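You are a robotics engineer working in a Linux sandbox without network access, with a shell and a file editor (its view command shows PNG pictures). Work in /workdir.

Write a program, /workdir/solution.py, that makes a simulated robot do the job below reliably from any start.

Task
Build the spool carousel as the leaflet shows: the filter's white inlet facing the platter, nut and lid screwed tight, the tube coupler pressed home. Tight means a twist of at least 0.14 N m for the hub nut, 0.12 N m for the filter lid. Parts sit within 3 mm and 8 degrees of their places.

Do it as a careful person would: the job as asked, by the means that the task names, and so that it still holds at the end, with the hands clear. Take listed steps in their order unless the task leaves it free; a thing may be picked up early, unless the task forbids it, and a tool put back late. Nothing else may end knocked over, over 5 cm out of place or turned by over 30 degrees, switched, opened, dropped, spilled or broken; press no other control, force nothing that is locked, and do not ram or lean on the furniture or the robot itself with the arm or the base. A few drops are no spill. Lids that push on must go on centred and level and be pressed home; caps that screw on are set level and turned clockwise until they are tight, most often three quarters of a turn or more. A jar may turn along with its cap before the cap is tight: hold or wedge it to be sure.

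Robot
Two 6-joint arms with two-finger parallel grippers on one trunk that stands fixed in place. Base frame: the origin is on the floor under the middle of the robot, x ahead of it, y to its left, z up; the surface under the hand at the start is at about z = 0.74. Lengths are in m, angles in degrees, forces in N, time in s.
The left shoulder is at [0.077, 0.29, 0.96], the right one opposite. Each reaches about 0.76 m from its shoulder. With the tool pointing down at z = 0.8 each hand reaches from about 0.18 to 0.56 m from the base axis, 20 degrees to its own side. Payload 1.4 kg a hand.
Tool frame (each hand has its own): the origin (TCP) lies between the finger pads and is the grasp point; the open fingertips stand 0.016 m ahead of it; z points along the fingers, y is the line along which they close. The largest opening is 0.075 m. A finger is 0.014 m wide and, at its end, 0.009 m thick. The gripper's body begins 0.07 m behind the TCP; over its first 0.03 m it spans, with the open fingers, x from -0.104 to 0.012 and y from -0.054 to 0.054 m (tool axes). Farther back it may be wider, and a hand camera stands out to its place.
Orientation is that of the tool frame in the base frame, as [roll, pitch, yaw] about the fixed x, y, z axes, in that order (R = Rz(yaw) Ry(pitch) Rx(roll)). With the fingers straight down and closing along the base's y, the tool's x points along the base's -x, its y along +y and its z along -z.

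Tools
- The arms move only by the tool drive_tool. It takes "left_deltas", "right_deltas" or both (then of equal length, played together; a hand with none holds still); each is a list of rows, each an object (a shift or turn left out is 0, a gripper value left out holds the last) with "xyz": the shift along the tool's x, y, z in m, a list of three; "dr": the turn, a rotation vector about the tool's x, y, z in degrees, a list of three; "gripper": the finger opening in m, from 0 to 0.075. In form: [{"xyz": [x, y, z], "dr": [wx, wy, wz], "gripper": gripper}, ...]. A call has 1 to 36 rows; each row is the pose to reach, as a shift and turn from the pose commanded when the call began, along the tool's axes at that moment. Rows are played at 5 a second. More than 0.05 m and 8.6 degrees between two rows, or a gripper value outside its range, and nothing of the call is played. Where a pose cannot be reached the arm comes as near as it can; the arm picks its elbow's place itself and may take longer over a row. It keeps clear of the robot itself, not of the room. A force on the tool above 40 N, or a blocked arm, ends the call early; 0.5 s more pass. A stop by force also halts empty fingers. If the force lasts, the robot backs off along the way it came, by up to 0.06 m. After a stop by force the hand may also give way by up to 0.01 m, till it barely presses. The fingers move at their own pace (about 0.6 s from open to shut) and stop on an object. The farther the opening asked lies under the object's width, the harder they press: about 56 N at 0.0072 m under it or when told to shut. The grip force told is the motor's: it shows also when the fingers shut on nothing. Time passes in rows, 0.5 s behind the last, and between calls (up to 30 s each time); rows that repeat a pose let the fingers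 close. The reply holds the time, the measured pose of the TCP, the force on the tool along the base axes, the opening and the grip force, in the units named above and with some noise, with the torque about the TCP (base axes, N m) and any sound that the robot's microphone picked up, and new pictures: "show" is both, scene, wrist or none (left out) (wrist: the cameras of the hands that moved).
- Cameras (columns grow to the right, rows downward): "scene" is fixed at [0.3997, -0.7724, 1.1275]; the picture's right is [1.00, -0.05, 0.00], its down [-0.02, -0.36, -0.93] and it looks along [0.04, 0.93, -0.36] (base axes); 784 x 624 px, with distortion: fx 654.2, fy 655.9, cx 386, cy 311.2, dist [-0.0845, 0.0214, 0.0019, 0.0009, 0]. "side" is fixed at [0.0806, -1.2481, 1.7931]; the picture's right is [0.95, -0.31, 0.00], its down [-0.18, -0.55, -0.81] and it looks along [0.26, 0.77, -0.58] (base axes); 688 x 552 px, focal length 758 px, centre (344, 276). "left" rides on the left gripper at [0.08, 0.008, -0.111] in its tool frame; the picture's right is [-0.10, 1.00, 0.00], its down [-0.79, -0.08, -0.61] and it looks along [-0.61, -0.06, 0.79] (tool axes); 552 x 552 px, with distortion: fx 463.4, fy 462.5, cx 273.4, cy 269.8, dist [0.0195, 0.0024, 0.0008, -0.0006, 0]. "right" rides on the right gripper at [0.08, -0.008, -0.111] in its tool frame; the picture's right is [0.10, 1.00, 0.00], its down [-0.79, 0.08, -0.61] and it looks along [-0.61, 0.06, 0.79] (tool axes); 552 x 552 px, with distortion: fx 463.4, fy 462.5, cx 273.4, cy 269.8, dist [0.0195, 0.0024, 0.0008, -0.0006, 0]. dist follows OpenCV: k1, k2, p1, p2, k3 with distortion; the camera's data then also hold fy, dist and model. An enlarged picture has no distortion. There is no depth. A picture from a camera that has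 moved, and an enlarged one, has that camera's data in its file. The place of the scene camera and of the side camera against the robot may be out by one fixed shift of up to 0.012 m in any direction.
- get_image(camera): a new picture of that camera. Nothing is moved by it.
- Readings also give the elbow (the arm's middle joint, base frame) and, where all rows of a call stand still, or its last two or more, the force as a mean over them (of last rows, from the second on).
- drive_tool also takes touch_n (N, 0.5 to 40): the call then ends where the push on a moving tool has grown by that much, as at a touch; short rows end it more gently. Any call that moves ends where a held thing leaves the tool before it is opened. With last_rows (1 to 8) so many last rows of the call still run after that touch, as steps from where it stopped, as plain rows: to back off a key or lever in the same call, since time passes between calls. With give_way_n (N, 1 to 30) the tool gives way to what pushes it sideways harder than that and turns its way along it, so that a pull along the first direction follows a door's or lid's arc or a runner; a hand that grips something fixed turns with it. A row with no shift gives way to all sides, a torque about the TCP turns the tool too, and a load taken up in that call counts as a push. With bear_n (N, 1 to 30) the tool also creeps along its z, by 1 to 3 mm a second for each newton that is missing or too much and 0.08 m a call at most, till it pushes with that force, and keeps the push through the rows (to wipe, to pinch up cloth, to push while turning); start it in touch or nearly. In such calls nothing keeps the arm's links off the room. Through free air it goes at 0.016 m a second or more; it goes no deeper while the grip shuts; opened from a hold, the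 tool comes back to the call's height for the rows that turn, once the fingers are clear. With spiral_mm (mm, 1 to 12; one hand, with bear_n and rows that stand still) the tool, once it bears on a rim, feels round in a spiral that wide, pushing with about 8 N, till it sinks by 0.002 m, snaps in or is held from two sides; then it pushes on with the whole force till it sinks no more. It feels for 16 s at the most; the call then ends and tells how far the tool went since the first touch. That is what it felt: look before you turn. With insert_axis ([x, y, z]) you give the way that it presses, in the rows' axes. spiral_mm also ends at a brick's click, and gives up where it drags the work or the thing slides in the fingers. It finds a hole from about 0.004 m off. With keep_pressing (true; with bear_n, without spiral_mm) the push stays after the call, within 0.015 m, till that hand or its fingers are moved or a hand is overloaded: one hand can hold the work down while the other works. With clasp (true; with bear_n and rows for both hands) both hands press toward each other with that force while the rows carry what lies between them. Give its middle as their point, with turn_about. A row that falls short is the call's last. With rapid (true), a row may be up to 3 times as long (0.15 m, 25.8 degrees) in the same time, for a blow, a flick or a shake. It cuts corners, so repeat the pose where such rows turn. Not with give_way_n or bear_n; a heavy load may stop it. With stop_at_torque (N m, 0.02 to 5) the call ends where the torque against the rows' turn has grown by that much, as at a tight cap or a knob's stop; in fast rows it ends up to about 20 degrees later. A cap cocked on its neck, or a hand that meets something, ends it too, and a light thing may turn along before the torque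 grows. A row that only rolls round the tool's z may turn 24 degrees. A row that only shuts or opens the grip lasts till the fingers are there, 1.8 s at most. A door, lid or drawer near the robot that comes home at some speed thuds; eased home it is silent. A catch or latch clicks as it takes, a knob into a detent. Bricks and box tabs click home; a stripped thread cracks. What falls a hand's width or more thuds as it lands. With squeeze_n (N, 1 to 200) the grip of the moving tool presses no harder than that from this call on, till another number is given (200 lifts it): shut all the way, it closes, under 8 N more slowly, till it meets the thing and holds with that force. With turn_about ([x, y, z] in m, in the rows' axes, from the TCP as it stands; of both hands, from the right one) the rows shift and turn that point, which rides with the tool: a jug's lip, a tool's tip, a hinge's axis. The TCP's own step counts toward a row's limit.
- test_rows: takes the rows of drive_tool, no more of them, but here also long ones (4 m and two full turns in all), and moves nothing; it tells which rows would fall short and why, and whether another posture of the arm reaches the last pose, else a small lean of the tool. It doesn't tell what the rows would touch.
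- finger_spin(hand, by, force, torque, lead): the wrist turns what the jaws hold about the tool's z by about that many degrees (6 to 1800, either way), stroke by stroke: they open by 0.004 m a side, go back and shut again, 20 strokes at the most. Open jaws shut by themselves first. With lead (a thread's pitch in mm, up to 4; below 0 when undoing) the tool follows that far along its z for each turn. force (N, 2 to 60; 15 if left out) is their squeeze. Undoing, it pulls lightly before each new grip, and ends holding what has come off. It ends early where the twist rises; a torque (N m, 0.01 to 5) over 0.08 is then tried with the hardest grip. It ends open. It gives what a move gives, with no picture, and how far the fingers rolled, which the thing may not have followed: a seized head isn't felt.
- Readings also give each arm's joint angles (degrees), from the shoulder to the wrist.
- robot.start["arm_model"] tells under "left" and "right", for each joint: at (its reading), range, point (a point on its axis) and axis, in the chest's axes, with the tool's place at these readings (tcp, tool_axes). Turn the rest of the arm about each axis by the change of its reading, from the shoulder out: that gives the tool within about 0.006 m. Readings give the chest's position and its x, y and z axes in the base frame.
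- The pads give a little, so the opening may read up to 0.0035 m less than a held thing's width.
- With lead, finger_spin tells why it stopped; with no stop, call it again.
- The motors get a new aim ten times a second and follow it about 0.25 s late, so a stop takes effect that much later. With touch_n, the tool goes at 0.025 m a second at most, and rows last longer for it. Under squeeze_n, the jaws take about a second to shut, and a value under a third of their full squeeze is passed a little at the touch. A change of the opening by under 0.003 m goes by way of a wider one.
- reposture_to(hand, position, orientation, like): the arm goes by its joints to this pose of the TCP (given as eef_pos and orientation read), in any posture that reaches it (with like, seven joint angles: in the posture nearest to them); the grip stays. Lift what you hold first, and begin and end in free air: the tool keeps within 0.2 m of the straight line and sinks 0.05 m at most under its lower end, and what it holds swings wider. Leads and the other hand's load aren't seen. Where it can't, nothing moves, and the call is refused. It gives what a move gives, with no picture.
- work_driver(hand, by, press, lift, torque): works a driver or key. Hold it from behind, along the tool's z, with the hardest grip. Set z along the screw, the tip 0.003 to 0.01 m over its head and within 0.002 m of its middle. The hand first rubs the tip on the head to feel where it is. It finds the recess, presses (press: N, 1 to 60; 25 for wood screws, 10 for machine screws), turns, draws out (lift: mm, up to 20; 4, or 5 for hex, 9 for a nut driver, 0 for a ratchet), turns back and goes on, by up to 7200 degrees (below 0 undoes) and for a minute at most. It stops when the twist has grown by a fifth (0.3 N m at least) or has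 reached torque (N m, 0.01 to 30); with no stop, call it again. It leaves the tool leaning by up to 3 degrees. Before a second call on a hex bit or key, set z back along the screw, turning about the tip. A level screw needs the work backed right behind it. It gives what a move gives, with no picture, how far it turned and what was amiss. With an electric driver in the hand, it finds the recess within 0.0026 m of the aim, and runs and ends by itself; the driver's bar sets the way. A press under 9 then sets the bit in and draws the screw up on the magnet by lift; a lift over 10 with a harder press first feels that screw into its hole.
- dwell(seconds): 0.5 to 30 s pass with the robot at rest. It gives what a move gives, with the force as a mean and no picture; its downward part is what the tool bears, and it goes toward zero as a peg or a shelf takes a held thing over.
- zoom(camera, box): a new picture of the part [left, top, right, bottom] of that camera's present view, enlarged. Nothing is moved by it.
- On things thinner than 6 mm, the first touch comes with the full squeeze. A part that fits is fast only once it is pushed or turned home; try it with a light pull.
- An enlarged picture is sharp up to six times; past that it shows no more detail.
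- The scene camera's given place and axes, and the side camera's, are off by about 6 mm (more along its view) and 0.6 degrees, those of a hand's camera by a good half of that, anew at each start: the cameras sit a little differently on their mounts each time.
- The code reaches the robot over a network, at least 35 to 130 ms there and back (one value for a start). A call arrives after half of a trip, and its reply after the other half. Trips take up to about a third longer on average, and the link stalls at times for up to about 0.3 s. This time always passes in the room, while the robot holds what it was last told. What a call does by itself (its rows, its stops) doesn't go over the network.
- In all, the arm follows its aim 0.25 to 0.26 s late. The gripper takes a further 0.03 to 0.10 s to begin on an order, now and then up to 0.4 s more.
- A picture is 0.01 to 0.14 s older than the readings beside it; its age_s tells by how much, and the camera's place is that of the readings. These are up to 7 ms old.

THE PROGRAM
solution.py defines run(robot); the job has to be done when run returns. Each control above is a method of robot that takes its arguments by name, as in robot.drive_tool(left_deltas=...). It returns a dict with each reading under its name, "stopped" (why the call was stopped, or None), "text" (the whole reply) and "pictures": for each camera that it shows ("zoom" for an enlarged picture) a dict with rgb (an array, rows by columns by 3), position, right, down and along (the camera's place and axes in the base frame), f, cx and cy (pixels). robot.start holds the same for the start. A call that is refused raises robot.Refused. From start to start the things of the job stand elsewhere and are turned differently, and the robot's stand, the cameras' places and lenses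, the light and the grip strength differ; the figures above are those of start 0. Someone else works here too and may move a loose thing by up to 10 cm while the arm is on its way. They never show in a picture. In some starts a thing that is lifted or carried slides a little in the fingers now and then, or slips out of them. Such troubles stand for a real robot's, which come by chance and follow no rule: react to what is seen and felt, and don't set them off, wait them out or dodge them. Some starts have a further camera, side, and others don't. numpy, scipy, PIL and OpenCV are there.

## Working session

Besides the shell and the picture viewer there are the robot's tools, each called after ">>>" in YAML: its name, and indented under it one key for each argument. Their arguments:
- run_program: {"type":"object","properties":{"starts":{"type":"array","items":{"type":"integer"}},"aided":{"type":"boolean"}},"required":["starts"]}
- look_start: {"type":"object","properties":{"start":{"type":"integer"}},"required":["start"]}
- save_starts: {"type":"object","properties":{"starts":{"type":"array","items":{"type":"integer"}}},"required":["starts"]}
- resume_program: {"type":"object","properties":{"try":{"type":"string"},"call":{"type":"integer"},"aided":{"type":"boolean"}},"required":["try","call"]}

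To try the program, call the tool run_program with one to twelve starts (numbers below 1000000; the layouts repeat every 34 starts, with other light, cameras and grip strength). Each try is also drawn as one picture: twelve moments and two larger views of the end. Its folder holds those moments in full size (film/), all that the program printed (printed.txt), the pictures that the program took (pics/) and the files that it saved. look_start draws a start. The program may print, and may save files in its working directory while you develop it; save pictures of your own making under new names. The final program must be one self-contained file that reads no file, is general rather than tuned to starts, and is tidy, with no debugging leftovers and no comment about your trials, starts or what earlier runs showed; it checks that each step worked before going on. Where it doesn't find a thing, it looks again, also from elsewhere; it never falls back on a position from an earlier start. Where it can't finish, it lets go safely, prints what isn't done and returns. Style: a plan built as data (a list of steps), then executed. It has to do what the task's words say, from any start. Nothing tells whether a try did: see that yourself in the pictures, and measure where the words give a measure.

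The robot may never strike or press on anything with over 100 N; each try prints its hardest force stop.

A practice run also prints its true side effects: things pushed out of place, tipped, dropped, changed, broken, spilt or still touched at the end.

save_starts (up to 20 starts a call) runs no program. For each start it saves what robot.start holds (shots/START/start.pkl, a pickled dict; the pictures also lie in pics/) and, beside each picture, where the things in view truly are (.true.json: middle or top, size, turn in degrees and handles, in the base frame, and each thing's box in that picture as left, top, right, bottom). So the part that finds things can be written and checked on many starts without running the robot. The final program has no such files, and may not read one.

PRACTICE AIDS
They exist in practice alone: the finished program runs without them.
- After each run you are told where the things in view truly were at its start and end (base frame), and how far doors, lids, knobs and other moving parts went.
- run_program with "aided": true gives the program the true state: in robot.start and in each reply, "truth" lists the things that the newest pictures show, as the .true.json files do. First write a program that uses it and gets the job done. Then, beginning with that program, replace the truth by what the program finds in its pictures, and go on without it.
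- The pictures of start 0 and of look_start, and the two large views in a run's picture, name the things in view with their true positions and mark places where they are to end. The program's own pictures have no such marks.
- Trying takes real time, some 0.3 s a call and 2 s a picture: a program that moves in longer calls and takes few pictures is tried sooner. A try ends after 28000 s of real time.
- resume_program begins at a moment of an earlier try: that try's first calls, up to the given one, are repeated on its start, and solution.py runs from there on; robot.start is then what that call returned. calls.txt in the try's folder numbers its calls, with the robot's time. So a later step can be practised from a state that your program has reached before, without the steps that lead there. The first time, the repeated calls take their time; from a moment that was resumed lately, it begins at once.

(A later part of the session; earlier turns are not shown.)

```bash
cd /workdir && cat src/b_solids.py src/c_parts.py src/d_vision.py
```

```text
# ---------------------------------------------------------------------------------------------
# Solids. They are given in mm. Each tells its edges as seen from an eye (points, directions and
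# weights), a sample of its surface, and which rays it blocks.
# ---------------------------------------------------------------------------------------------

def seen_edges(points, tangents, normals_a, normals_b, eye):
    """Keeps the edges that face the eye; outlines count in full, creases the less the flatter."""
    front_a, front_b = (((eye - points) * n).sum(1) > 0 for n in (normals_a, normals_b))
    crease = np.where((normals_a * normals_b).sum(1) < 0.4, 0.4, 0.0)
    weights = np.where(front_a != front_b, 1.0, crease * front_a)
    keep = weights > 0
    return points[keep], tangents[keep], weights[keep]


def polar(radius, angle, height):
    return np.stack(np.broadcast_arrays(radius * np.cos(angle), radius * np.sin(angle), height), -1)


class Turned:
    """A body of revolution. Its (radius, height) profile runs out along the bottom and back on top."""

    GRID = 0.1 * MM

    def __init__(self, colour, profile, frame=None, lobes=(0, 0.0)):
        self.colour, self.frame = colour, np.eye(4) if frame is None else frame
        self.profile = np.array(profile, float) * MM
        self.lobes, self.notch = lobes[0], lobes[1] * MM
        self.steps = np.roll(self.profile, -1, 0) - self.profile
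        self.normals = unit(self.steps[:, ::-1] * [1, -1])
        self.radius, self.low, self.high = self.profile[:, 0].max(), self.profile[:, 1].min(), self.profile[:, 1].max()
        cells = np.round((self.profile - [0, self.low]) / self.GRID).astype(np.int32)
        section = cv2.fillPoly(np.zeros(cells.max(0)[::-1] + 3, np.uint8), [cells + [0, 1]], 1)
        self.section = cv2.erode(section, np.ones((3, 3), np.uint8)) > 0
        self.rims = [np.vstack(c) for c in zip(*(self.rim(i) for i, p in enumerate(self.profile) if p[0] > 0))]

    def cut(self, radius, angle):
        """How deep the notches between the lobes go."""
        return (radius > self.radius - 1.5 * MM) * self.notch * (1 - abs(np.cos(self.lobes * angle / 2)))

    def rim(self, i):
        radius, height = self.profile[i]
        count = 4 * self.lobes if self.cut(radius, 0.1) else int(np.clip(radius / MM * 4, 16, 90))
        angle = (np.arange(count) + 0.5) * 2 * np.pi / count
        points, ahead = (polar(radius - self.cut(radius, a), a, height) for a in (angle, angle + 1e-3))
        facing = np.arctan2(*(ahead - points).T[1::-1]) - np.pi / 2
        return (points, unit(ahead - points), *(polar(n[0], facing, n[1]) for n in self.normals[[i - 1, i]]))

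    def edges(self, eye):
        found = [seen_edges(*self.rims, eye)]
        for start, step, normal in zip(self.profile, self.steps, self.normals):
            if normal[0] > 0.5 and step[1] > 2.5 * MM and not self.lobes:
                touch = (start[0] + step[0] * (eye[2] - start[1]) / step[1]) / (np.hypot(*eye[:2]) + 1e-9)
                count = int(np.clip(step[1] / (1.5 * MM), 3, 16))
                radius, height = (start + np.outer((np.arange(count) + 0.5) / count, step)).T
                for side in (-1, 1) if abs(touch) < 1 else ():
                    points = polar(radius, np.arctan2(eye[1], eye[0]) + side * np.arccos(touch), height)
                    found.append((points, np.tile(unit(points[1] - points[0]), (count, 1)), np.ones(count)))
        return [np.concatenate(c) for c in zip(*found)]

    def surface(self, count, rng):
        areas = np.linalg.norm(self.steps, axis=1) * (self.profile[:, 0] + self.steps[:, 0] / 2) * 2 * np.pi
        i, angle = rng.choice(len(areas), count, p=areas / areas.sum()), rng.uniform(0, 2 * np.pi, count)
        radius, height = (self.profile[i] + self.steps[i] * rng.uniform(0.15, 0.85, (count, 1))).T
        return (polar(radius - self.cut(radius, angle), angle, height),
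                polar(self.normals[i, 0], angle, self.normals[i, 1]), areas.sum())

    def corners(self):
        return self.rims[0]

    def blocks(self, starts, eye):
        rays = unit(eye - starts) + 1e-9
        slab = np.sort(([self.low, self.high] - starts[:, 2:]) / rays[:, 2:], 1)
        flat = (rays[:, :2] ** 2).sum(1)
        middle = -(starts[:, :2] * rays[:, :2]).sum(1) / flat
        half = np.sqrt(np.maximum(middle ** 2 - ((starts[:, :2] ** 2).sum(1) - self.radius ** 2) / flat, 0))
        enter = np.maximum(np.maximum(slab[:, 0], middle - half), 0.5 * MM)
        leave = np.minimum(slab[:, 1], middle + half)
        hit = leave > enter
        along = enter[hit, None] + np.outer((leave - enter)[hit], np.linspace(0.02, 0.98, 24))
        x, y, z = np.moveaxis(starts[hit, None] + along[..., None] * rays[hit, None], -1, 0)
        radius = np.hypot(x, y)
        radius += self.cut(radius, np.arctan2(y, x)) if self.lobes else 0
        column = np.minimum(np.round(radius / self.GRID).astype(int), self.section.shape[1] - 1)
        hit[hit] = self.section[np.round((z - self.low) / self.GRID).astype(int) + 1, column].any(1)
        return hit


class Ball(Turned):
    """A sphere that rests on its origin."""

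    def __init__(self, colour, radius):
        angle = np.linspace(0, np.pi, 13)
        super().__init__(colour, np.c_[radius * np.sin(angle).round(6), radius * (1 - np.cos(angle))])

    def edges(self, eye):
        sight = eye - UP * self.radius
        near = self.radius / np.linalg.norm(sight)
        angle, R = np.arange(40) * 2 * np.pi / 40, swing(UP, sight)
        points = polar(np.sqrt(1 - near ** 2), angle, near) @ R.T * self.radius + UP * self.radius
        return points, polar(1.0, angle + np.pi / 2, 0.0) @ R.T, np.ones(40)


class Convex:
    """The convex hull of some points."""

    def __init__(self, colour, points, frame=None):
        self.colour, self.frame = colour, np.eye(4) if frame is None else frame
        self.points = np.array(points, float) * MM
        hull = ConvexHull(self.points)
        self.faces, self.normals = self.points[hull.simplices], hull.equations[:, :3]
        self.planes = np.unique(hull.equations.round(6), axis=0)
        found = []
        for i, k in np.ndindex(hull.neighbors.shape):
            j = hull.neighbors[i, k]
            a, b = np.delete(self.faces[i], k, 0)
            length = np.linalg.norm(b - a)
            if i < j and self.normals[i] @ self.normals[j] < 0.9999 and length > 2.5 * MM:
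                count = int(np.clip(length / (2 * MM), 3, 30))
                found.append([a + np.outer((np.arange(count) + 1) / (count + 1), b - a)]
                             + [np.tile(v, (count, 1)) for v in (unit(b - a), self.normals[i], self.normals[j])])
        self.rims = [np.vstack(c) for c in zip(*found)]

    def edges(self, eye):
        return seen_edges(*self.rims, eye)

    def surface(self, count, rng):
        a, b, c = self.faces.transpose(1, 0, 2)
        areas = np.linalg.norm(np.cross(b - a, c - a), axis=1) / 2
        i = rng.choice(len(areas), count, p=areas / areas.sum())
        return (self.faces[i] * rng.dirichlet([2, 2, 2], count)[..., None]).sum(1), self.normals[i], areas.sum()

    def corners(self):
        return self.points

    def blocks(self, starts, eye):
        rate = unit(eye - starts) @ self.planes[:, :3].T + 1e-12
        cross = -(starts @ self.planes[:, :3].T + self.planes[:, 3] + 0.1 * MM) / rate
        return np.where(rate < 0, cross, 0.5 * MM).max(1) < np.where(rate > 0, cross, np.inf).min(1)


def tube(colour, inner, outer, low, high, frame=None):
    return Turned(colour, [(inner, low), (outer, low), (outer, high), (inner, high)], frame)


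def block(colour, xs, ys, zs, frame=None):
    return Convex(colour, [(x, y, z) for x in xs for y in ys for z in zs], frame)


def prism(colour, sides, levels):
    """A regular prism; `levels` lists (half width across the flats, height)."""
    angle = (np.arange(sides) + 0.5) * 2 * np.pi / sides
    return Convex(colour, np.vstack([polar(w / np.cos(np.pi / sides), angle, float(z)) for w, z in levels]))


class Shape:
    """Several solids in one frame. `period` is the turn about z after which it looks the same (0: any)."""

    def __init__(self, solids, period=0.0):
        self.solids, self.period = solids, period
        rng = np.random.default_rng(0)
        samples = [s.surface(400, rng) for s in solids]
        total = sum(area for _, _, area in samples)
        kept = [(apply(s.frame, p[:n]), normals[:n] @ s.frame[:3, :3].T, np.full(n, s.colour))
                for s, (p, normals, area) in zip(solids, samples) for n in [int(400 * area / total)]]
        self.dots, self.normals, self.colours = (np.concatenate(c) for c in zip(*kept))
        self.corners = np.vstack([apply(s.frame, s.corners()) for s in solids])
        self.radius, self.height = np.hypot(*self.corners.T[:2]).max(), self.corners[:, 2].max()
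        self.middle = UP * self.height / 2

    def blocks(self, points, eye):
        return np.any([s.blocks(apply(inv(s.frame), points), apply(inv(s.frame), eye)) for s in self.solids], 0)

    def edges(self, eye):
        found = []
        for solid in self.solids:
            points, tangents, weights = solid.edges(apply(inv(solid.frame), eye))
            found.append((apply(solid.frame, points), tangents @ solid.frame[:3, :3].T, weights))
        points, tangents, weights = (np.concatenate(c) for c in zip(*found))
        free = ~self.blocks(points, eye)
        return points[free], tangents[free], weights[free]

    def skin(self, eye):
        """The surface samples that the eye sees, and their colours."""
        facing = (unit(eye - self.dots) * self.normals).sum(1) > 0.2
        seen = facing & ~self.blocks(self.dots, eye)
        return self.dots[seen], self.colours[seen]


# ---------------------------------------------------------------------------------------------
# The kit. Each part has its origin in the middle of its underside; the base has it under the axle.
# ---------------------------------------------------------------------------------------------

def at(x=0.0, y=0.0, z=0.0, turn=0.0):
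    """A pose given in mm and degrees."""
    return pose(rot(UP * turn * DEG), np.array([x, y, z]) * MM)


DIMS = dict(
    base=dict(t=4, ri=36, ro=48, sw=10.2, sh=24, si=6.2, sc=1.5, ra=3.9, rt=2.8, c=1.3),
    cage=dict(R=42, ri=10.3, ro=13.5, h=7.5, rh=10.5, hh=17.5, rb=4.4, w=2.5, hs=4),
    platter=dict(R=65, t=4, a=52, b=59, rh=16.5, c=1.2, H=26, rs=11.2, d=19, rb=4.6),
    adapter=dict(R=25.5, z=12, rt=21.5, H=22, ri=17),
    bearing=dict(R=11, H=7, c=.5, a=6, b=9.6, ri=4.1),
    washer=dict(R=10, H=2, ri=4.4),
    nut=dict(R=14, H=12, ri=4.4, n=1.4),
    post=dict(w=6, c=1, H=80),
    housing=dict(w=10, z=12, R=16, z2=32, rn=13.3, H=38, ri=11, zi=22, r1=3.5, r2=4.5, x2=24, f=15),
    felt=dict(R=10, H=19),
    lid=dict(R=17.5, H=13, ri=3.3, n=0.8),
    coupler=dict(rs=2.8, z1=6.5, w=6, z2=16.5, rc=5, z3=20, rt=2, H=45),
    ball=dict(R=9.5))


def make(name, D=None):
    d = type('D', (), D or DIMS[name])
    if name == 'base':
        wall = [(x, s * x, z) for x, z in ((d.si, d.t), (d.sw, d.t), (d.sw, d.sh), (d.si + d.sc, d.sh), (d.si, d.sh - d.sc)) for s in (-1, 1)]
        return Shape([block('dark', (-72, 140), (-72, 72), (0, d.t)), tube('steel', d.ri, d.ro, d.t, d.t + 0.05),
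                      Turned('steel', [(0, d.t), (d.ra, d.t), (d.ra, 67 - d.c), (d.rt, 67), (0, 67)])]
                     + [Convex('orange', wall, at(120, turn=a)) for a in range(0, 360, 90)], 2 * np.pi)
    if name == 'cage':
        return Shape([tube('yellow', d.rb, d.rh, 0, d.hh)] + [s for a in range(0, 360, 60) for s in (
            tube('yellow', d.ri, d.ro, 0, d.h, at(turn=a) @ at(d.R)),
            block('yellow', (d.rh - 1, d.R - d.ro + 1), (-d.w, d.w), (0, d.hs), at(turn=a)),
            block('yellow', (d.ro - 1, d.R - d.ro + 1), (-d.w, d.w), (0, d.hs), at(turn=a) @ at(d.R, turn=120)))], 60 * DEG)
    if name == 'platter':
        return Shape([tube('teal', d.rb, d.R, 0, d.t), tube('dark', d.a, d.b, d.t, d.t + 0.05),
                      Turned('teal', [(d.rb, d.t), (d.rh, d.t), (d.rh, d.H - d.c), (d.rh - d.c, d.H), (d.rs, d.H), (d.rs, d.d), (d.rb, d.d)])])
    if name == 'adapter':
        return Shape([Turned('pale', [(d.ri, 0), (d.R, 0), (d.R, d.z), (d.rt, d.H), (d.ri, d.H)])])
    if name == 'bearing':
        return Shape([Turned('steel', [(d.ri, 0), (d.R - d.c, 0), (d.R, d.c), (d.R, d.H - d.c), (d.R - d.c, d.H), (d.ri, d.H)]), tube('red', d.a, d.b, d.H, d.H + 0.05)])
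    if name == 'washer':
        return Shape([tube('yellow', d.ri, d.R, 0, d.H)])
    if name == 'nut':
        return Shape([Turned('green', [(d.ri, 0), (d.R, 0), (d.R, d.H), (d.ri, d.H)], lobes=(10, d.n))], 36 * DEG)
    if name == 'post':
        return Shape([prism('blue', 4, [(d.w - d.c, 0), (d.w, d.c), (d.w, d.H - d.c), (d.w - d.c, d.H)])], 90 * DEG)
    if name == 'housing':
        return Shape([prism('orange', 4, [(d.w, 0), (d.w, d.z)]),
                      Turned('orange', [(0, d.z), (d.R, d.z), (d.R, d.z2), (d.rn, d.z2), (d.rn, d.H), (d.ri, d.H), (d.ri, d.f), (0, d.f)]),
                      Turned('pale', [(0, 15.5), (d.r1, 15.5), (d.r1, d.x2 - 3), (d.r2, d.x2), (0, d.x2)], pose(rot([0, -np.pi / 2, 0]), UP * d.zi * MM))], 2 * np.pi)
    if name == 'felt':
        return Shape([tube('pink', 0, d.R, 0, d.H)])
    if name == 'lid':
        return Shape([Turned('dark', [(d.ri, 0), (d.R, 0), (d.R, d.H), (d.ri, d.H)], lobes=(18, d.n))], 20 * DEG)
    if name == 'coupler':
        return Shape([Turned('yellow', [(0, 0), (d.rs - 1, 0), (d.rs, 1.5), (d.rs, d.z1), (0, d.z1)]), prism('yellow', 6, [(d.w, d.z1), (d.w, d.z2)]),
                      tube('blue', 0, d.rc, d.z2, d.z3), tube('pale', 0, d.rt, d.z3, d.H)], 60 * DEG)
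    if name == 'ball':
        return Shape([Ball('steel', d.R)])


SHAPES = {name: make(name) for name in DIMS}


# ---------------------------------------------------------------------------------------------
# Pictures
# ---------------------------------------------------------------------------------------------

HUES = {'red': (350, 372), 'orange': (12, 33), 'yellow': (33, 62), 'green': (85, 145),
        'teal': (150, 190), 'blue': (198, 238), 'pink': (315, 350)}


class View:
    """A picture, its lens, the camera's pose, and the (shape, pose) pairs that hide things in it."""

    def __init__(self, picture, place=None, blockers=(), white=(1, 1, 1)):
        self.rgb, self.blockers = np.asarray(picture['rgb']), list(blockers)
        self.focus = np.array([picture['f'], picture.get('fy', picture['f'])], float)
        self.centre = np.array([picture['cx'], picture['cy']], float)
        self.lens = np.array(picture.get('dist', np.zeros(5)), float)
        u, _, v = np.linalg.svd(np.array([picture['right'], picture['down'], picture['along']]).T)
        self.told = pose(u @ v, picture['position'])
        self.place = self.told if place is None else place
        self.balanced = cv2.GaussianBlur((self.rgb / np.array(white)).astype(np.float32), (0, 0), 0.6)
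        self.image = np.sqrt(self.balanced) * 22
        self.size = np.array(self.rgb.shape[1::-1])
        self.cache = {}

    @property
    def eye(self):
        return self.place[:3, 3]

    def project(self, points):
        local = apply(inv(self.place), points)
        x, y = np.moveaxis(local[..., :2] / np.maximum(local[..., 2:], 1e-3), -1, 0)
        k1, k2, p1, p2, k3 = self.lens
        r2 = np.minimum(x * x + y * y, 2.0)
        gain = 1 + r2 * (k1 + r2 * (k2 + r2 * k3))
        bent = [x * gain + 2 * p1 * x * y + p2 * (r2 + 2 * x * x), y * gain + p1 * (r2 + 2 * y * y) + 2 * p2 * x * y]
        return np.stack(bent, -1) * self.focus + self.centre

    def ray(self, pixel):
        K = np.array([[self.focus[0], 0, self.centre[0]], [0, self.focus[1], self.centre[1]], [0, 0, 1]])
        x, y = cv2.undistortPoints(np.array([[pixel]], float), K, self.lens)[0, 0]
        return self.place[:3, :3] @ [x, y, 1]

    def on_level(self, pixel, height):
        ray = self.ray(pixel)
        return self.eye + ray * (height - self.eye[2]) / min(ray[2], -1e-3)

    def pixel_size(self, point):
        return max(apply(inv(self.place), point)[2], 0.01) / self.focus[0]

    def shows(self, points, others=(), border=3):
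        """Which points lie in the picture and are not hidden."""
        pixels = self.project(points)
        seen = ((pixels > border) & (pixels < self.size - 1 - border)).all(1)
        for shape, T in self.blockers + list(others):
            if seen.any():
                seen[seen] = ~shape.blocks(apply(inv(T), points[seen]), apply(inv(T), self.eye))
        return seen

    def mask(self, colour):
        """The pixels of a colour; 'dark' and 'pale' are the greys below and above the table's."""
        if not self.cache:
            hue, saturation, value = cv2.split(cv2.cvtColor(self.balanced, cv2.COLOR_RGB2HSV))
            grey = (saturation < 0.36) | (value < 30)
            level = np.percentile(value[grey], 75) if grey.any() else 255
            self.cache = {name: ((hue - low) % 360 < high - low) & ~grey for name, (low, high) in HUES.items()}
            self.cache.update(dark=(grey & (value < 0.62 * level)), pale=grey & (value > 0.4 * level), steel=grey)
        return self.cache[colour]

    def sample(self, image, pixels):
        pixels = pixels.astype(np.float32)
        return cv2.remap(image, pixels[..., 0], pixels[..., 1], cv2.INTER_LINEAR, borderMode=cv2.BORDER_REPLICATE)

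    def steps(self, pixels, normals, reach):
        """Offsets and strengths of the three sharpest steps along each normal."""
        along = np.arange(-reach - 1, reach + 1.01, 0.5)
        line = pixels[:, None] + normals[:, None] * along[:, None]
        aside = normals[:, None, ::-1] * [1.5, -1.5]
        profile = sum(self.sample(self.image, line + k * aside) for k in (-1, 0, 1)) / 3
        slope = np.linalg.norm(profile[:, 2:] - profile[:, :-2], axis=2) / 3 ** 0.5
        before, here, after = slope[:, :-2], slope[:, 1:-1], slope[:, 2:]
        peaks = np.where((here > before) & (here >= after), here, 0)
        offsets = along[2:-2] + 0.25 * (before - after) / np.minimum(before - 2 * here + after, -1e-6)
        best = np.argsort(-peaks, 1)[:, :3]
        return np.take_along_axis(offsets, best, 1), np.take_along_axis(peaks, best, 1)


def outline(view, shape, T, others=()):
    """The visible edges of a shape, in its own frame."""
    points, tangents, weights = shape.edges(apply(inv(T), view.eye))
    seen = view.shows(apply(T, points), others)
    return points[seen], tangents[seen], weights[seen]


def edge_pixels(view, T, points, tangents):
    pixels = view.project(apply(T, points))
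    return pixels, unit(view.project(apply(T, points + 1e-4 * tangents)) - pixels)[:, ::-1] * [1, -1]


def colour_share(view, shape, T, others=()):
    """The share of a shape's visible surface that has the right colour in the picture."""
    dots, colours = shape.skin(apply(inv(T), view.eye))
    dots = apply(T, dots)
    seen = view.shows(dots, others)
    pixels = view.project(dots[seen]).round().astype(int)
    right = [view.mask(c)[v, u] for c, (u, v) in zip(colours[seen], pixels)]
    return np.mean(right) if right else 0.0


def slide(view, shape, T, reach, others=()):
    """Slides a shape level by up to `reach` to where its edges fit best. Gives the pose and a score."""
    points, tangents, weights = outline(view, shape, T, others)
    if len(points) < 12:
        return T, 0.0
    middle = apply(T, shape.middle)
    size = view.pixel_size(middle)
    shrink = int(max(1, round(min(max(reach / 14, 0.5 * MM), shape.radius / 8) / size)))
    span = int(np.clip(reach / size / shrink, 2, 40))
    if ('slopes', shrink) not in view.cache:
        view.mask('dark')
        small = cv2.resize(view.image, None, fx=1 / shrink, fy=1 / shrink, interpolation=cv2.INTER_AREA)
        dx, dy = (cv2.Sobel(cv2.GaussianBlur(small, (0, 0), 0.8), -1, *d) / 8 for d in ((1, 0), (0, 1)))
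        turned = np.stack([(dx * dx - dy * dy).mean(2), (2 * dx * dy).mean(2)])
        view.cache['slopes', shrink] = np.pad(turned / (np.hypot(*turned) + 25), ((0, 0), (40, 42), (40, 42)))
    slopes = view.cache['slopes', shrink]
    every = 1 + len(points) // 200
    pixels, normals = edge_pixels(view, T, points[::every], tangents[::every])
    cells = ((pixels + 0.5) / shrink).astype(int) + 40 - span
    windows = np.lib.stride_tricks.sliding_window_view(slopes, (2 * span + 1,) * 2, (1, 2))[:, cells[:, 1], cells[:, 0]]
    doubled = np.stack([normals[:, 0] ** 2 - normals[:, 1] ** 2, 2 * normals.prod(1)]) * weights[::every]
    scores = np.einsum('cn,cnij->ij', doubled, windows) / (weights[::every].sum() + 6)
    shift = (np.array(np.unravel_index(scores.argmax(), scores.shape))[::-1] - span) * shrink
    ray = view.ray(view.project(middle) + shift)
    level = ray[2] < -0.3 * np.linalg.norm(ray)
    depth = (middle[2] - view.eye[2]) / ray[2] if level else size * view.focus[0]
    return shifted(T, view.eye + ray * depth - middle), scores.max()


@dataclass
class Fit:
    """A pose found in pictures, with the information behind it and the share of its edges that were found."""
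    pose: np.ndarray
    info: np.ndarray
    share: float
    seen: float


def fit_edges(views, shape, T, spread, start=2 * MM, others=(), prior=None):
    """Fits a shape's edges to pictures. `spread` is how far the pose may lie from `prior` (T if left out)."""
    prior = T if prior is None else prior
    stiffness = np.diag(1.0 / np.square(spread)) if np.ndim(spread) == 1 else np.linalg.inv(spread)
    for turn, scale in enumerate((1, 0.7, 0.5, 0.35, 0.2, 0.1, 0.05, 0, 0)):
        if turn % 3 == 0:
            outlines = [outline(view, shape, T, others) for view in views]
        info, pull, found, seen = np.zeros((6, 6)), np.zeros(6), 0.0, 0.0
        for view, (points, tangents, weights) in zip(views, outlines):
            if len(points) < 6:
                continue
            size = view.pixel_size(apply(T, shape.middle))
            width = max(start * scale / size, 0.9, 0.2 * MM / size)
            pixels, normals = edge_pixels(view, T, points, tangents)
            offsets, strengths = view.steps(pixels, normals, np.ceil(2 * width))
            merit = np.where(strengths > 2, np.minimum(strengths, 15), 0) * np.exp(-0.5 * (offsets / width) ** 2)
            best = np.arange(len(points)), merit.argmax(1)
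            miss, trust = offsets[best], np.clip((strengths[best] - 2) / 5, 0, 1)
            world = apply(T, points)
            local = apply(inv(view.place), world)
            across = np.c_[normals, -(normals * local[:, :2]).sum(1) / local[:, 2]] * view.focus[0] / local[:, 2:]
            across = across @ view.place[:3, :3].T
            J = np.c_[across, np.cross(world - T[:3, 3], across)]
            weight = weights * trust / (1 + (miss / (0.45 * width)) ** 2) ** 2 * min(1, 50 / weights.sum())
            weight = weight / (0.35 * width) ** 2
            info += J.T @ (J * weight[:, None])
            pull += J.T @ (weight * miss)
            found += (weights * trust * (abs(miss) < 0.8 * width)).sum()
            seen += weights.sum()
        T = nudged(T, np.linalg.solve(info + stiffness, pull + stiffness @ difference(prior, T)))
    return Fit(T, info, found / (seen + 1e-9), seen)
```

```bash
cd /workdir && cat src/f_calibration.py src/g_finding.py src/h_room.py dev/exp1.py dev/harness.py dev/lib.py dev/build.py dev/bundle.py dev/dims.py
```

```text
# ---------------------------------------------------------------------------------------------
# Calibration
# ---------------------------------------------------------------------------------------------

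def balance_white(arm, views):
    """Takes the bulk of the pictures, which show mostly the table, for grey."""
    pixels = np.vstack([v.rgb[:v.size[1] // 2:8, ::8].reshape(-1, 3) for v in views]).astype(float)
    pixels = pixels[(pixels.min(1) > 0.6 * np.median(pixels)) & (pixels.max(1) < 250)]
    arm.white = np.median(pixels / pixels.mean(1, keepdims=True), 0)


def find_mount(arm, views):
    """Finds how the camera sits on the hand from the outline of the fingers in its pictures."""
    hand = Hand(np.mean([v.source[3] for v in views]))
    frames = [View(v.source[0], arm.told_camera) for v in views]
    hand.radius, best = 0.02, None
    for frame in frames:
        for depth in (-0.008, -0.004, 0, 0.004, 0.008):
            guess = slide(frame, hand, pose(p=arm.told_camera[:3, 2] * depth), 0.012)[0]
            fit = fit_edges([frame], hand, guess, [0.01] * 3 + [0.4 * DEG] * 3, start=2.5 * MM)
            if best is None or fit.share > best.share:
                best = fit
        if best.share > 0.85:
            break
    fit = fit_edges(frames, hand, best.pose, [0.01] * 3 + [0.3 * DEG] * 3, 1.5 * MM, prior=np.eye(4))
    if fit.share < 0.5:
        raise Trouble(f'the {arm.name} camera does not show the fingers clearly')
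    arm.mount = inv(fit.pose)


def calibrate(sightings, base):
    """Fits the arms' joint errors, and the base's pose on the table, to (arm, view, fit) sightings of it."""
    arms = list({arm.name: arm for arm, _, _ in sightings}.values())
    spread = np.r_[np.full(6, 2.5), [0.01, 0.05, 0.08, 0.2, 0.2, 0.01], [0.05, 0.01, 0.01, 0.03, 0.05, 0.05]] * DEG
    noise = np.diag([(0.25 * MM) ** 2] * 3 + [(0.06 * DEG) ** 2] * 3)
    facts = []
    for arm, view, fit in sightings:
        _, q, slack, _ = view.source
        weight = np.linalg.cholesky(np.linalg.inv(np.linalg.inv(fit.info + np.eye(6)) + noise)).T
        facts.append((arms.index(arm), q, arm.chain.gravity(q), slack, inv(view.tool) @ fit.pose, weight))

    def unpack(x):
        errors = x[3:].reshape(-1, 18) * spread + np.r_[np.zeros(6), Arm.FLEX, Arm.PLAY]
        return pose(rot(UP * (heading(base) + x[2] * 0.05)), [*(base[:2, 3] + x[:2] * 0.03), TABLE]), errors

    def misses(x):
        T, errors = unpack(x)
        rows = []
        for i, q, gravity, slack, seen, weight in facts:
            offsets, flex, play = errors[i].reshape(3, 6)
            tool = arms[i].chain.forward(q + offsets + flex * gravity - play * slack)
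            rows.append(weight @ difference(tool @ seen, T))
        return np.array(rows)

    x = least_squares(lambda x: np.r_[misses(x).ravel(), x], np.zeros(3 + 18 * len(arms)),
                      loss='soft_l1', f_scale=3, max_nfev=25).x
    base, errors = unpack(x)
    for arm, values in zip(arms, errors):
        arm.offsets, arm.flex, arm.play = values.reshape(3, 6)
        arm.goal = arm.pose
    return base, np.sqrt((misses(x) ** 2).mean(1))


# ---------------------------------------------------------------------------------------------
# Finding things
# ---------------------------------------------------------------------------------------------

def blobs(view, colour, height, areas):
    """Where patches of a colour lie, taken to be at `height`, with an area in the given range (mm2)."""
    mask = cv2.morphologyEx(view.mask(colour).astype(np.uint8), cv2.MORPH_CLOSE, np.ones((3, 3), np.uint8))
    _, _, stats, centres = cv2.connectedComponentsWithStats(mask)
    found = []
    for area, centre in zip(stats[1:, cv2.CC_STAT_AREA], centres[1:]):
        if area >= 8:
            point = view.on_level(centre, height)
            if areas[0] < area * (view.pixel_size(point) / MM) ** 2 < areas[1] and on_bench(point):
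                found.append(point)
    return found


def on_bench(point):
    """Whether a point is on the part of the table that the arms work on."""
    return 0.12 < point[0] < 0.76 and abs(point[1]) < 0.58


def find_base(view, others=lambda T: ()):
    """Searches a picture for the base by its orange socket, allowing for an uncalibrated camera."""
    shape, best = SHAPES['base'], None
    loose = [0.03] * 3 + [4 * DEG] * 3
    for point in blobs(view, 'orange', TABLE + 0.016, (120, 1400)):
        guesses = [pose(rot(UP * a), [*point[:2], TABLE]) @ at(-120) for a in np.arange(0, 360, 7.5) * DEG]
        shares = [colour_share(view, shape, T, others(T)) for T in guesses]
        for i in np.argsort(shares)[::-1][:3]:
            if shares[i] > 0.55:
                T = slide(view, shape, guesses[i], 0.012, others(guesses[i]))[0]
                for start in (10 * MM, 3 * MM):
                    fit = fit_edges([view], shape, T, loose, start, others(T))
                    T = fit.pose
                if fit.share > 0.6 and fit.seen > 120 and (best is None or fit.share > best.share):
                    best = fit
    return best


# ---------------------------------------------------------------------------------------------
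# Keeping clear of things
# ---------------------------------------------------------------------------------------------

def hull(opening):
    """Spheres (x, y, z, radius) that cover the hand and its camera, in the tool's frame."""
    half = opening / 2 / MM
    finger = [(x, y, z, 1) for x in (-6, 0, 6) for y in (1, 8) for z in (15, 7)]
    finger += [(x, 4.5, z, 5) for z, far in ((4, -14), (-4, -21), (-12, -28)) for x in np.arange(2, far, -7.0)]
    finger += [(x, y, z, 8) for z, far, ys in ((-24, -38, (7,)), (-36, -52, (8, 12)), (-48, -74, (8, 17)), (-58, -96, (8, 23)))
               for x in np.arange(0, far, -12.0) for y in ys]
    spheres = [(x, side * (half + y), z, r) for x, y, z, r in finger for side in (-1, 1)]
    spheres += [(x, y, -76, 15) for x in np.linspace(-92, 0, 5) for y in np.linspace(-42, 42, 5)]
    spheres += [(-48, 0, z, 42) for z in (-115, -160, -205, -245)] + [(x, 0, -130, 14) for x in (10, 30, 50)]
    return np.array(spheres + [(88, 0, -125, 28)]) * MM


def footprints(shape, T):
    """Upright, rounded boxes (x, y, angle, half length, half width, rounding, top) around a shape's solids."""
    boxes = []
    for solid in shape.solids:
        frame = T @ solid.frame
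        corners = apply(frame, solid.corners())
        if isinstance(solid, Turned) and abs(frame[2, 2]) > 0.97:
            boxes.append((*corners[:, :2].mean(0), 0, 0, 0, solid.radius, corners[:, 2].max()))
        else:
            centre, size, angle = cv2.minAreaRect(corners[:, :2].astype(np.float32))
            boxes.append((*centre, angle * DEG, size[0] / 2, size[1] / 2, 0, corners[:, 2].max()))
    return boxes


class Room:
    """What stands on and around the table, seen as boxes that reach down to it."""

    def __init__(self, boxes=(), far=0.64):
        self.boxes, self.far = np.array(list(boxes) + footprints(SHELF, np.eye(4))), far

    def clearance(self, poses, spheres):
        """The least distance from any obstacle of spheres that ride with each of some poses."""
        poses = np.asarray(poses, np.float32).reshape(-1, 4, 4)
        x, y, z = (poses[:, :3, :3] @ spheres[:, :3].T.astype(np.float32) + poses[:, :3, 3:]).transpose(1, 0, 2)
        leaflet = (self.far - x) * np.cos(25 * DEG) + (z - TABLE) * np.sin(25 * DEG)
        gaps = np.minimum(leaflet, 0.59 - abs(y))
        for cx, cy, angle, length, width, rounding, top in self.boxes.astype(np.float32):
            if top > z.min() - 0.07:
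                c, s = np.cos(angle), np.sin(angle)
                u, v = abs(c * (x - cx) + s * (y - cy)) - length, abs(c * (y - cy) - s * (x - cx)) - width
                aside = np.hypot(np.maximum(u, 0), np.maximum(v, 0)) + np.minimum(np.maximum(u, v), 0) - rounding
                above = z - top
                gap = np.hypot(np.maximum(aside, 0), np.maximum(above, 0)) + np.minimum(np.maximum(aside, above), 0)
                gaps = np.minimum(gaps, gap)
        bulky = spheres[:, 3] > 6 * MM
        return (np.where(bulky, np.minimum(gaps, z - TABLE), gaps) - spheres[:, 3]).min(1)


def bearing_of(arm, point):
    """The direction in which a point lies from an arm's shoulder."""
    return np.arctan2(*(point - arm.chain.shoulder)[1::-1])


def above(arm, T, height):
    """A pose raised by `height` and, where the arm is too short for that, drawn in towards it."""
    inward = -polar(1.0, bearing_of(arm, T[:3, 3]), 0.0)
    poses = np.array([shifted(T, UP * height + inward * d) for d in np.arange(0, 0.1, 0.001)])
    room = arm.room(poses)
    good = room > min(2 * DEG, arm.room(T))
    return poses[good.argmax() if good.any() else room.argmax()]


def sweep(arm, start, end, step):
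    """Poses along the straight line between two postures in joint space."""
    a, b = arm.chain.inverse(start), arm.chain.inverse(end)
    poses = [arm.chain.forward(a + (b - a) * t) for t in np.linspace(0, 1, 7)]
    moves = np.array([difference(p, q) for p, q in zip(poses[1:], poses)])
    rows = 6 * max(np.linalg.norm(moves[:, :3], axis=1).max() / step, np.linalg.norm(moves[:, 3:], axis=1).max() / (8.8 * DEG))
    return [arm.chain.forward(a + (b - a) * t) for t in eased(rows)]


def route(arm, end, room, spheres, step=0.045):
    """A way to a pose: up as far as needed, across, and down."""
    start, best = arm.goal, None
    wanted = min(0.022, room.clearance([start, end], spheres).min() + 0.015)
    for level in min(start[2, 3], end[2, 3]) + np.arange(0, 0.26, 0.02):
        up, down = (max(level - T[2, 3], 0) for T in (start, end))
        ends = np.array([above(arm, start, up), above(arm, end, down)])
        if arm.room(ends).min() < 0:
            continue
        across = sweep(arm, *ends, 0.015)
        gap = room.clearance(across, spheres).min()
        if best is None or gap > best[0] + MM:
            best = gap, up, down, ends
        if gap >= wanted:
            break
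    if best is None or best[0] < 2 * MM:
        raise Trouble(f'no clear way for the {arm.name} arm')
    _, up, down, ends = best
    rise = [above(arm, start, up * t) for t in eased(up / 0.035)] if up else []
    sink = [above(arm, end, down * (1 - t)) for t in eased(down / 0.03)] if down else []
    return rise + sweep(arm, *ends, step) + sink


def viewpoints(arm, point, room, distances, turns=range(-90, 91, 15), pitches=range(-25, 45, 5), margin=0.02):
    """Tool poses from which the camera sees a point well clear of the fingers, and their turns and pitches."""
    azimuth, found = bearing_of(arm, point), []
    for turn in turns:
        for pitch in pitches:
            T = tool_pose((0, 0, 0), azimuth + turn * DEG, pitch * DEG)
            for distance in distances:
                sight = apply(T @ arm.camera, unit(np.array([0, -0.19, 1])) * distance)
                found.append((shifted(T, point - sight), turn, pitch))
    poses, turns, pitches = (np.array(c) for c in zip(*found))
    good = arm.room(poses) > 4 * DEG
    if good.any():
        good[good] = room.clearance(poses[good], hull(WIDE_OPEN)) > margin
        good[good] = ~SHELF.blocks((poses[good] @ arm.camera)[:, :3, 3], point - [0.02, 0, 0])
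    return poses[good], turns[good], pitches[good]
ROOM=Room([(.45,0,0,.3,.6,0,.83)],far=.68)
def go(arm,T,show=True,room=ROOM):
    arm.follow(route(arm,T,room,hull(.075)),hold=2,show=show,grip=.075)
def diverse(arm,P,n):
    Q=arm.chain.inverse(P)*[2,1.5,1.5,1.5,2.5,.7];ch=[np.linalg.norm(Q-Q.mean(0),axis=1).argmin()]
    while len(ch)<n: ch.append(np.linalg.norm(Q[:,None]-Q[ch],axis=2).min(1).argmax())
    return P[ch]
def run(robot):
    robot=Rec(robot);arms=[Arm(robot,'left',1),Arm(robot,'right',-1)];out={}
    park=lambda a:tool_pose([.27,.36*a.chain.side,1.05],0,14*DEG)
    for a in arms: a.anchor();go(a,park(a),False)
    S=[];base=None
    for a in arms:
        V=[]
        for r,az in((.24,30),(.24,-15),(.29,-52),(.5,-42),(.5,-10),(.48,18)):
            p=np.r_[a.chain.shoulder[:2],TABLE]+polar(r,az*DEG*a.chain.side,0.)
            T=viewpoints(a,p,ROOM,[.36],[0],range(-30,40,3))[0][0];go(a,T);V.append(a.look())
        balance_white(a,V);find_mount(a,V);V=[a.view(*v.source) for v in V]
        print(a.name,'white',a.white,'mount',difference(a.mount,np.eye(4))*[1e3,1e3,1e3,57,57,57]);out[a.name+'survey']=[v.source for v in V]
        for v in V:
            f=find_base(v)
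            if f: S.append((a,v,f));base=f.pose if base is None else base;print('base',f.share,f.seen,f.pose[:3,3])
        base,m=calibrate(S,base);print(m)
        for k,T in enumerate(diverse(a,viewpoints(a,apply(base,[.025,0,0]),ROOM,(.22,.28,.35))[0],22)):
            go(a,T);v=a.look();T0=slide(v,SHAPES['base'],base,.025)[0]
            f=fit_edges([v],SHAPES['base'],T0,[.02]*3+[2*DEG]*3,5*MM)
            print('cal %.2f %d'%(f.share,f.seen),difference(f.pose,base)*[1e3,1e3,1e3,57,57,57])
            if f.share>.6:
                S.append((a,v,f))
                if k<6 or k==21: base,m=calibrate(S,base)
        print(m,'\noff',a.offsets/DEG,'flex',a.flex/DEG,'play',a.play/DEG,'base',base[:3,3]*1e3,heading(base)/DEG,'\nlags',a.lags/DEG)
        if a.name=='left':
            T0=viewpoints(a,apply(base,[.02,0,0]),ROOM,[.26,.28,.3],[-15,-30,0],[0,-5,-10])[0][0];go(a,T0);a.look();q0=a.command;R=[]
            for j,amp in((0,1),(4,1.5),(5,1.5),(3,1.6)):
                for x in(1,.8,.6,.4,.2,0,-.3,-.1,.1,.3,.5):
                    q=q0.copy();q[j]+=x*amp*DEG;a.drive([q]*2,show=True);v=a.look();f=fit_edges([v],SHAPES['base'],base,[.02]*3+[2*DEG]*3,3*MM)
                    R.append((j,q,a.q,inv(v.tool)@f.pose,f.info,v.tool))
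                a.drive([q0]*2)
            out['lash']=(R,base)
            rng=np.random.default_rng(0)
            for k in range(8):
                T=shifted(T0,rng.normal(0,[.02,.003][k%2],3)*[1,1,.3]+UP*.01);a.glide(T,hold=1);E=[a.error(T)]
                for _ in range(4): a.follow([T],hold=1);E.append(a.error(T))
                T2=raised(T,-.005);a.follow([raised(T,-.0025),T2],hold=1,free=False)
                print('servo',np.linalg.norm(np.array(E)*[1,1,.5],axis=1)*1e3,'down',a.error(T2)*1e3)
            print(a.lags/DEG)
        out[a.name]=dict(offsets=a.offsets,flex=a.flex,play=a.play,mount=a.mount,white=a.white)
        out['S']=[(x.name,v.source,f.pose,f.info) for x,v,f in S];out['base']=base;pickle.dump(out,open('out.pkl','wb'))
        if a.name=='right':
            out['close']=[];low=Room([(.45,0,0,.3,.6,0,.79)]+footprints(SHAPES['base'],base)+[(.516,.09,0,0,0,.02,.83)],far=.68)
            for nm,p in(('felt',(.379,-.202)),('nut',(.242,-.102)),('housing',(.234,-.168)),('lid',(.41,-.13)),('adapter',(.317,-.166))):
                P,tn,pt=viewpoints(a,np.r_[p,.755],low,[.22,.25])
                for i in np.linspace(0,len(P)-1,4).astype(int):
                    go(a,P[np.argsort(pt+.01*tn)[i]],False,low);out['close'].append((nm,a.zoom(np.r_[p,.755],.07 if nm=='lid' else .035).source))
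        go(a,park(a),False)
    pickle.dump(out,open('out.pkl','wb'))
"""development-only wrapper: records every call so that a run can be replayed offline"""
import pickle,time,os,json,glob,cv2,numpy as np
class Rec:
    def __init__(s,robot):
        s._r=robot;s.start=robot.start;s.Refused=robot.Refused;s.n=0;s.f=open('rec.pkl','wb');s.real=0;s._dump(('start',{},robot.start))
    def _dump(s,e):
        r=e[2]
        if isinstance(r,dict):
            r=dict(r);r['pictures']={k:dict(p,rgb=cv2.imencode('.png',np.asarray(p['rgb']),[cv2.IMWRITE_PNG_COMPRESSION,1])[1]) for k,p in r.get('pictures',{}).items()}
        pickle.dump((e[0],e[1],r),s.f);s.f.flush()
    def __getattr__(s,name):
        if name.startswith('_'): raise AttributeError(name)
        def call(**kw):
            t=time.time()
            try: r=getattr(s._r,name)(**kw)
            except s.Refused as e: s._dump((name,kw,str(e)));raise
            s.real+=time.time()-t;s.n+=1;s._dump((name,kw,r));return r
        return call
def read(run,pics=True):
    f=open(glob.glob(f'/workdir/runs/{run}*/rec.pkl')[0],'rb')
    while True:
        try: e=pickle.load(f)
        except EOFError: return
        if isinstance(e[2],dict) and pics:
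            for p in e[2]['pictures'].values(): p['rgb']=cv2.imdecode(p['rgb'],1)
        yield e
class End(BaseException): pass
class Replay:
    class Refused(Exception): pass
    def __init__(s,run,upto=10**9,skip=0):
        s.it=read(run);s.start=next(s.it)[2];s.n=0;s.upto=upto;s.real=0
        for _ in range(skip): e=next(s.it);s.n+=1
    def __getattr__(s,name):
        if name.startswith('_'): raise AttributeError(name)
        def call(**kw):
            e=next(s.it,None)
            if e is None or s.n>=s.upto: raise End('end')
            if e[0]!=name: raise End(f'diverged at {s.n+1}: {name} vs {e[0]}')
            if isinstance(e[2],str): raise s.Refused(e[2])
            s.n+=1;return e[2]
        return call
"""loads the src files into one namespace (development only)"""
import glob,os,sys,pickle,time
sys.path.insert(0,'/workdir/tmp')
from montage import montage
for _f in sorted(glob.glob('/workdir/src/[a-y]_*.py')):
    exec(compile(open(_f).read(),_f,'exec'),globals())
np.set_printoptions(precision=2,suppress=True,linewidth=190)
def overlay(view,items,sc=1.0,box=None,r=1):
    im=cv2.resize(view.rgb[:,:,::-1].copy(),None,fx=sc,fy=sc,interpolation=cv2.INTER_CUBIC)
    for k,it in enumerate(items):
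        shape,T=it[:2];P,D,w=outline(view,shape,T,it[2] if len(it)>2 else ())
        if len(P)==0: continue
        for p,x in zip(view.project(apply(T,P)),w):
            cv2.circle(im,tuple(int(round(v*8)) for v in (p+.5)*sc-.5),8*r,[(0,0,255),(255,0,255),(0,255,0)][k%3] if x>.9 else (255,128,0),-1,cv2.LINE_AA,3)
    if box is not None:
        c=(view.project(box[0])*sc).astype(int);h=int(box[1]/view.pixel_size(box[0])*sc)
        im=cv2.getRectSubPix(im,(2*h,2*h),tuple(map(float,c)));im=cv2.resize(im,(box[2],box[2]),interpolation=cv2.INTER_AREA)
    return im
"""build.py [tail.py] : development build with a tail;  build.py final : the clean single file"""
import glob,sys,re
src=''.join(open(f).read() for f in sorted(glob.glob('/workdir/src/[a-y]_*.py')))
if sys.argv[1]=='final':
    out=''.join(l for l in src.splitlines(True) if '#DEV' not in l)
else:
    out=src+"\nimport sys,pickle,time\nsys.path.insert(0,'/workdir/dev')\nfrom harness import *\nnp.set_printoptions(precision=2,suppress=True,linewidth=190)\n"+open('/workdir/dev/'+sys.argv[1]).read()
open('/workdir/solution.py','w').write(out)
from lib import *
from scipy.spatial import cKDTree
def bundle(build,D,free,groups,its=(2,1.5,1,.7,.5,.35,.25,.2,.2),sd=2.0,hook=None):
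    """groups: dict(pose,prior,spread,views=[(view,key)]); build(D,key)->Shape; widths in mm"""
    D0=dict(D)
    for wd in its:
        keys={k for g in groups for _,k in g['views']}
        S0={k:build(D,k) for k in keys};S1={k:[build({**D,n:D[n]+.03},k) for n in free] for k in keys}
        H=np.diag([1/sd**2]*len(free)).astype(float);b=np.array([(D0[n]-D[n])/sd**2 for n in free]);M=[];allr=[]
        for g in groups:
            T=g['pose'];A=np.diag(1/np.square(g['spread']));a=A@difference(g['prior'],T);Bm=np.zeros((6,len(free)))
            for v,k in g['views']:
                P,Tg,w=outline(v,S0[k],T,g.get('others',()))
                if len(P)<6: continue
                size=v.pixel_size(apply(T,P.mean(0)));W=max(wd*MM/size,.8);uv,n=edge_pixels(v,T,P,Tg)
                off,st=v.steps(uv,n,np.ceil(2*W));me=np.where(st>2,np.minimum(st,15),0)*np.exp(-.5*(off/W)**2);j=np.arange(len(P)),me.argmax(1)
                r=off[j];wt=w*np.clip((st[j]-2)/5,0,1)/(1+(r/(.5*W))**2)**2/(.35*W)**2*min(1,100/w.sum())
                J=np.array([((v.project(apply(nudged(T,e*1e-5),P))-uv)*n).sum(1)/1e-5 for e in np.eye(6)]).T;JG=[];eye=apply(inv(T),v.eye)
                for s in S1[k]:
                    Q=np.vstack([apply(x.frame,x.edges(apply(inv(x.frame),eye))[0]) for x in s.solids]);d,i=cKDTree(Q).query(P)
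                    JG.append(((v.project(apply(T,Q[i]))-uv)*n).sum(1)/.03*(d<.1*MM))
                JG=np.array(JG).T.reshape(len(P),-1)
                A=A+J.T@(J*wt[:,None]);a=a+J.T@(wt*r);Bm+=J.T@(JG*wt[:,None]);H+=JG.T@(JG*wt[:,None]);b+=JG.T@(wt*r);allr+=list(abs(r*size*1e3)[(st[j]>4)&(w>.9)])
            Ai=np.linalg.inv(A);H-=Bm.T@Ai@Bm;b-=Bm.T@Ai@a;M.append((Ai,Bm,a))
        d=np.linalg.solve(H,b)
        for n,x in zip(free,d): D[n]+=float(x)
        for g,(Ai,Bm,a) in zip(groups,M): g['pose']=nudged(g['pose'],Ai@(a-Bm@d))
    print('med %.3f p80 %.3f'%(np.median(allr),np.percentile(allr,80)),', '.join('%s=%.2f(%.2f)'%(n,D[n],s) for n,s in zip(free,np.sqrt(np.diag(np.linalg.inv(H))))))
    return D
from lib import *
import json
L=pickle.load(open('../runs/006_start10/log.pkl','rb'))
th={t['name']:t for t in json.load(open('../shots/10/pics/000_scene.true.json'))['things']}
N=dict(cage='ball cage',platter='spool platter',bearing='ball bearing',washer='brass washer',post='filter post',adapter='hub adapter',housing='filter housing',nut='hub nut',felt='felt wiper',lid='hub nut',ball='steel ball')
def V(i): return View(list(L[i][2]['pictures'].values())[0])
# picture index, pixel (in 497-scale montage cell) of the part's middle
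S=dict(cage=[(62,250,225),(66,252,222),(70,250,230)],platter=[(74,250,185),(78,250,215),(82,243,220)],bearing=[(86,235,272),(90,220,270),(94,198,232)],washer=[(98,236,288),(102,214,278),(106,185,248)],
 post=[(110,238,235),(114,225,235),(118,218,230)],adapter=[(173,296,268),(181,296,290)],housing=[(185,338,275),(189,303,240)],nut=[(209,338,280)],lid=[(221,188,130)],ball=[(122,223,237),(130,228,268)],felt=[(173,8,408),(181,35,360)])
def first(name):
    sh=SHAPES[name];out=[]
    z=th[N[name]]['foot_top_z'][0]
    for i,u,v in S[name]:
        vw=V(i);p=vw.on_level(np.array([u,v])/.9,z+sh.height/2)-sh.middle;best=None
        for a in np.arange(0,sh.period+1e-6,min(sh.period/6,15*DEG) or 1):
          for k in(.95,1,1.05):
            T,s=slide(vw,sh,pose(rot(UP*a),vw.eye+(p+sh.middle-vw.eye)*k-sh.middle),.004)
            if best is None or s>best[0]: best=(s,T)
        f=fit_edges([vw],sh,best[1],[.01]*3+[.05]*3,start=3*MM);f=fit_edges([vw],sh,f.pose,[.01]*3+[.05]*3,start=1*MM)
        out.append((vw,f))
    return out
if __name__=='__main__':
    ims=[];lab=[]
    for name in sys.argv[1:]:
        t=time.time()
        for vw,f in first(name):
            sh=SHAPES[name];ims.append(overlay(vw,[(sh,f.pose)],2,(apply(f.pose,sh.middle),max(sh.radius,sh.height/2)*1.25,490)));lab.append('%s %.2f c%.2f'%(name,f.share,colour_share(vw,sh,f.pose)))
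        print(name,time.time()-t)
    montage(ims,'../tmp/a.png',4,1,lab)
```

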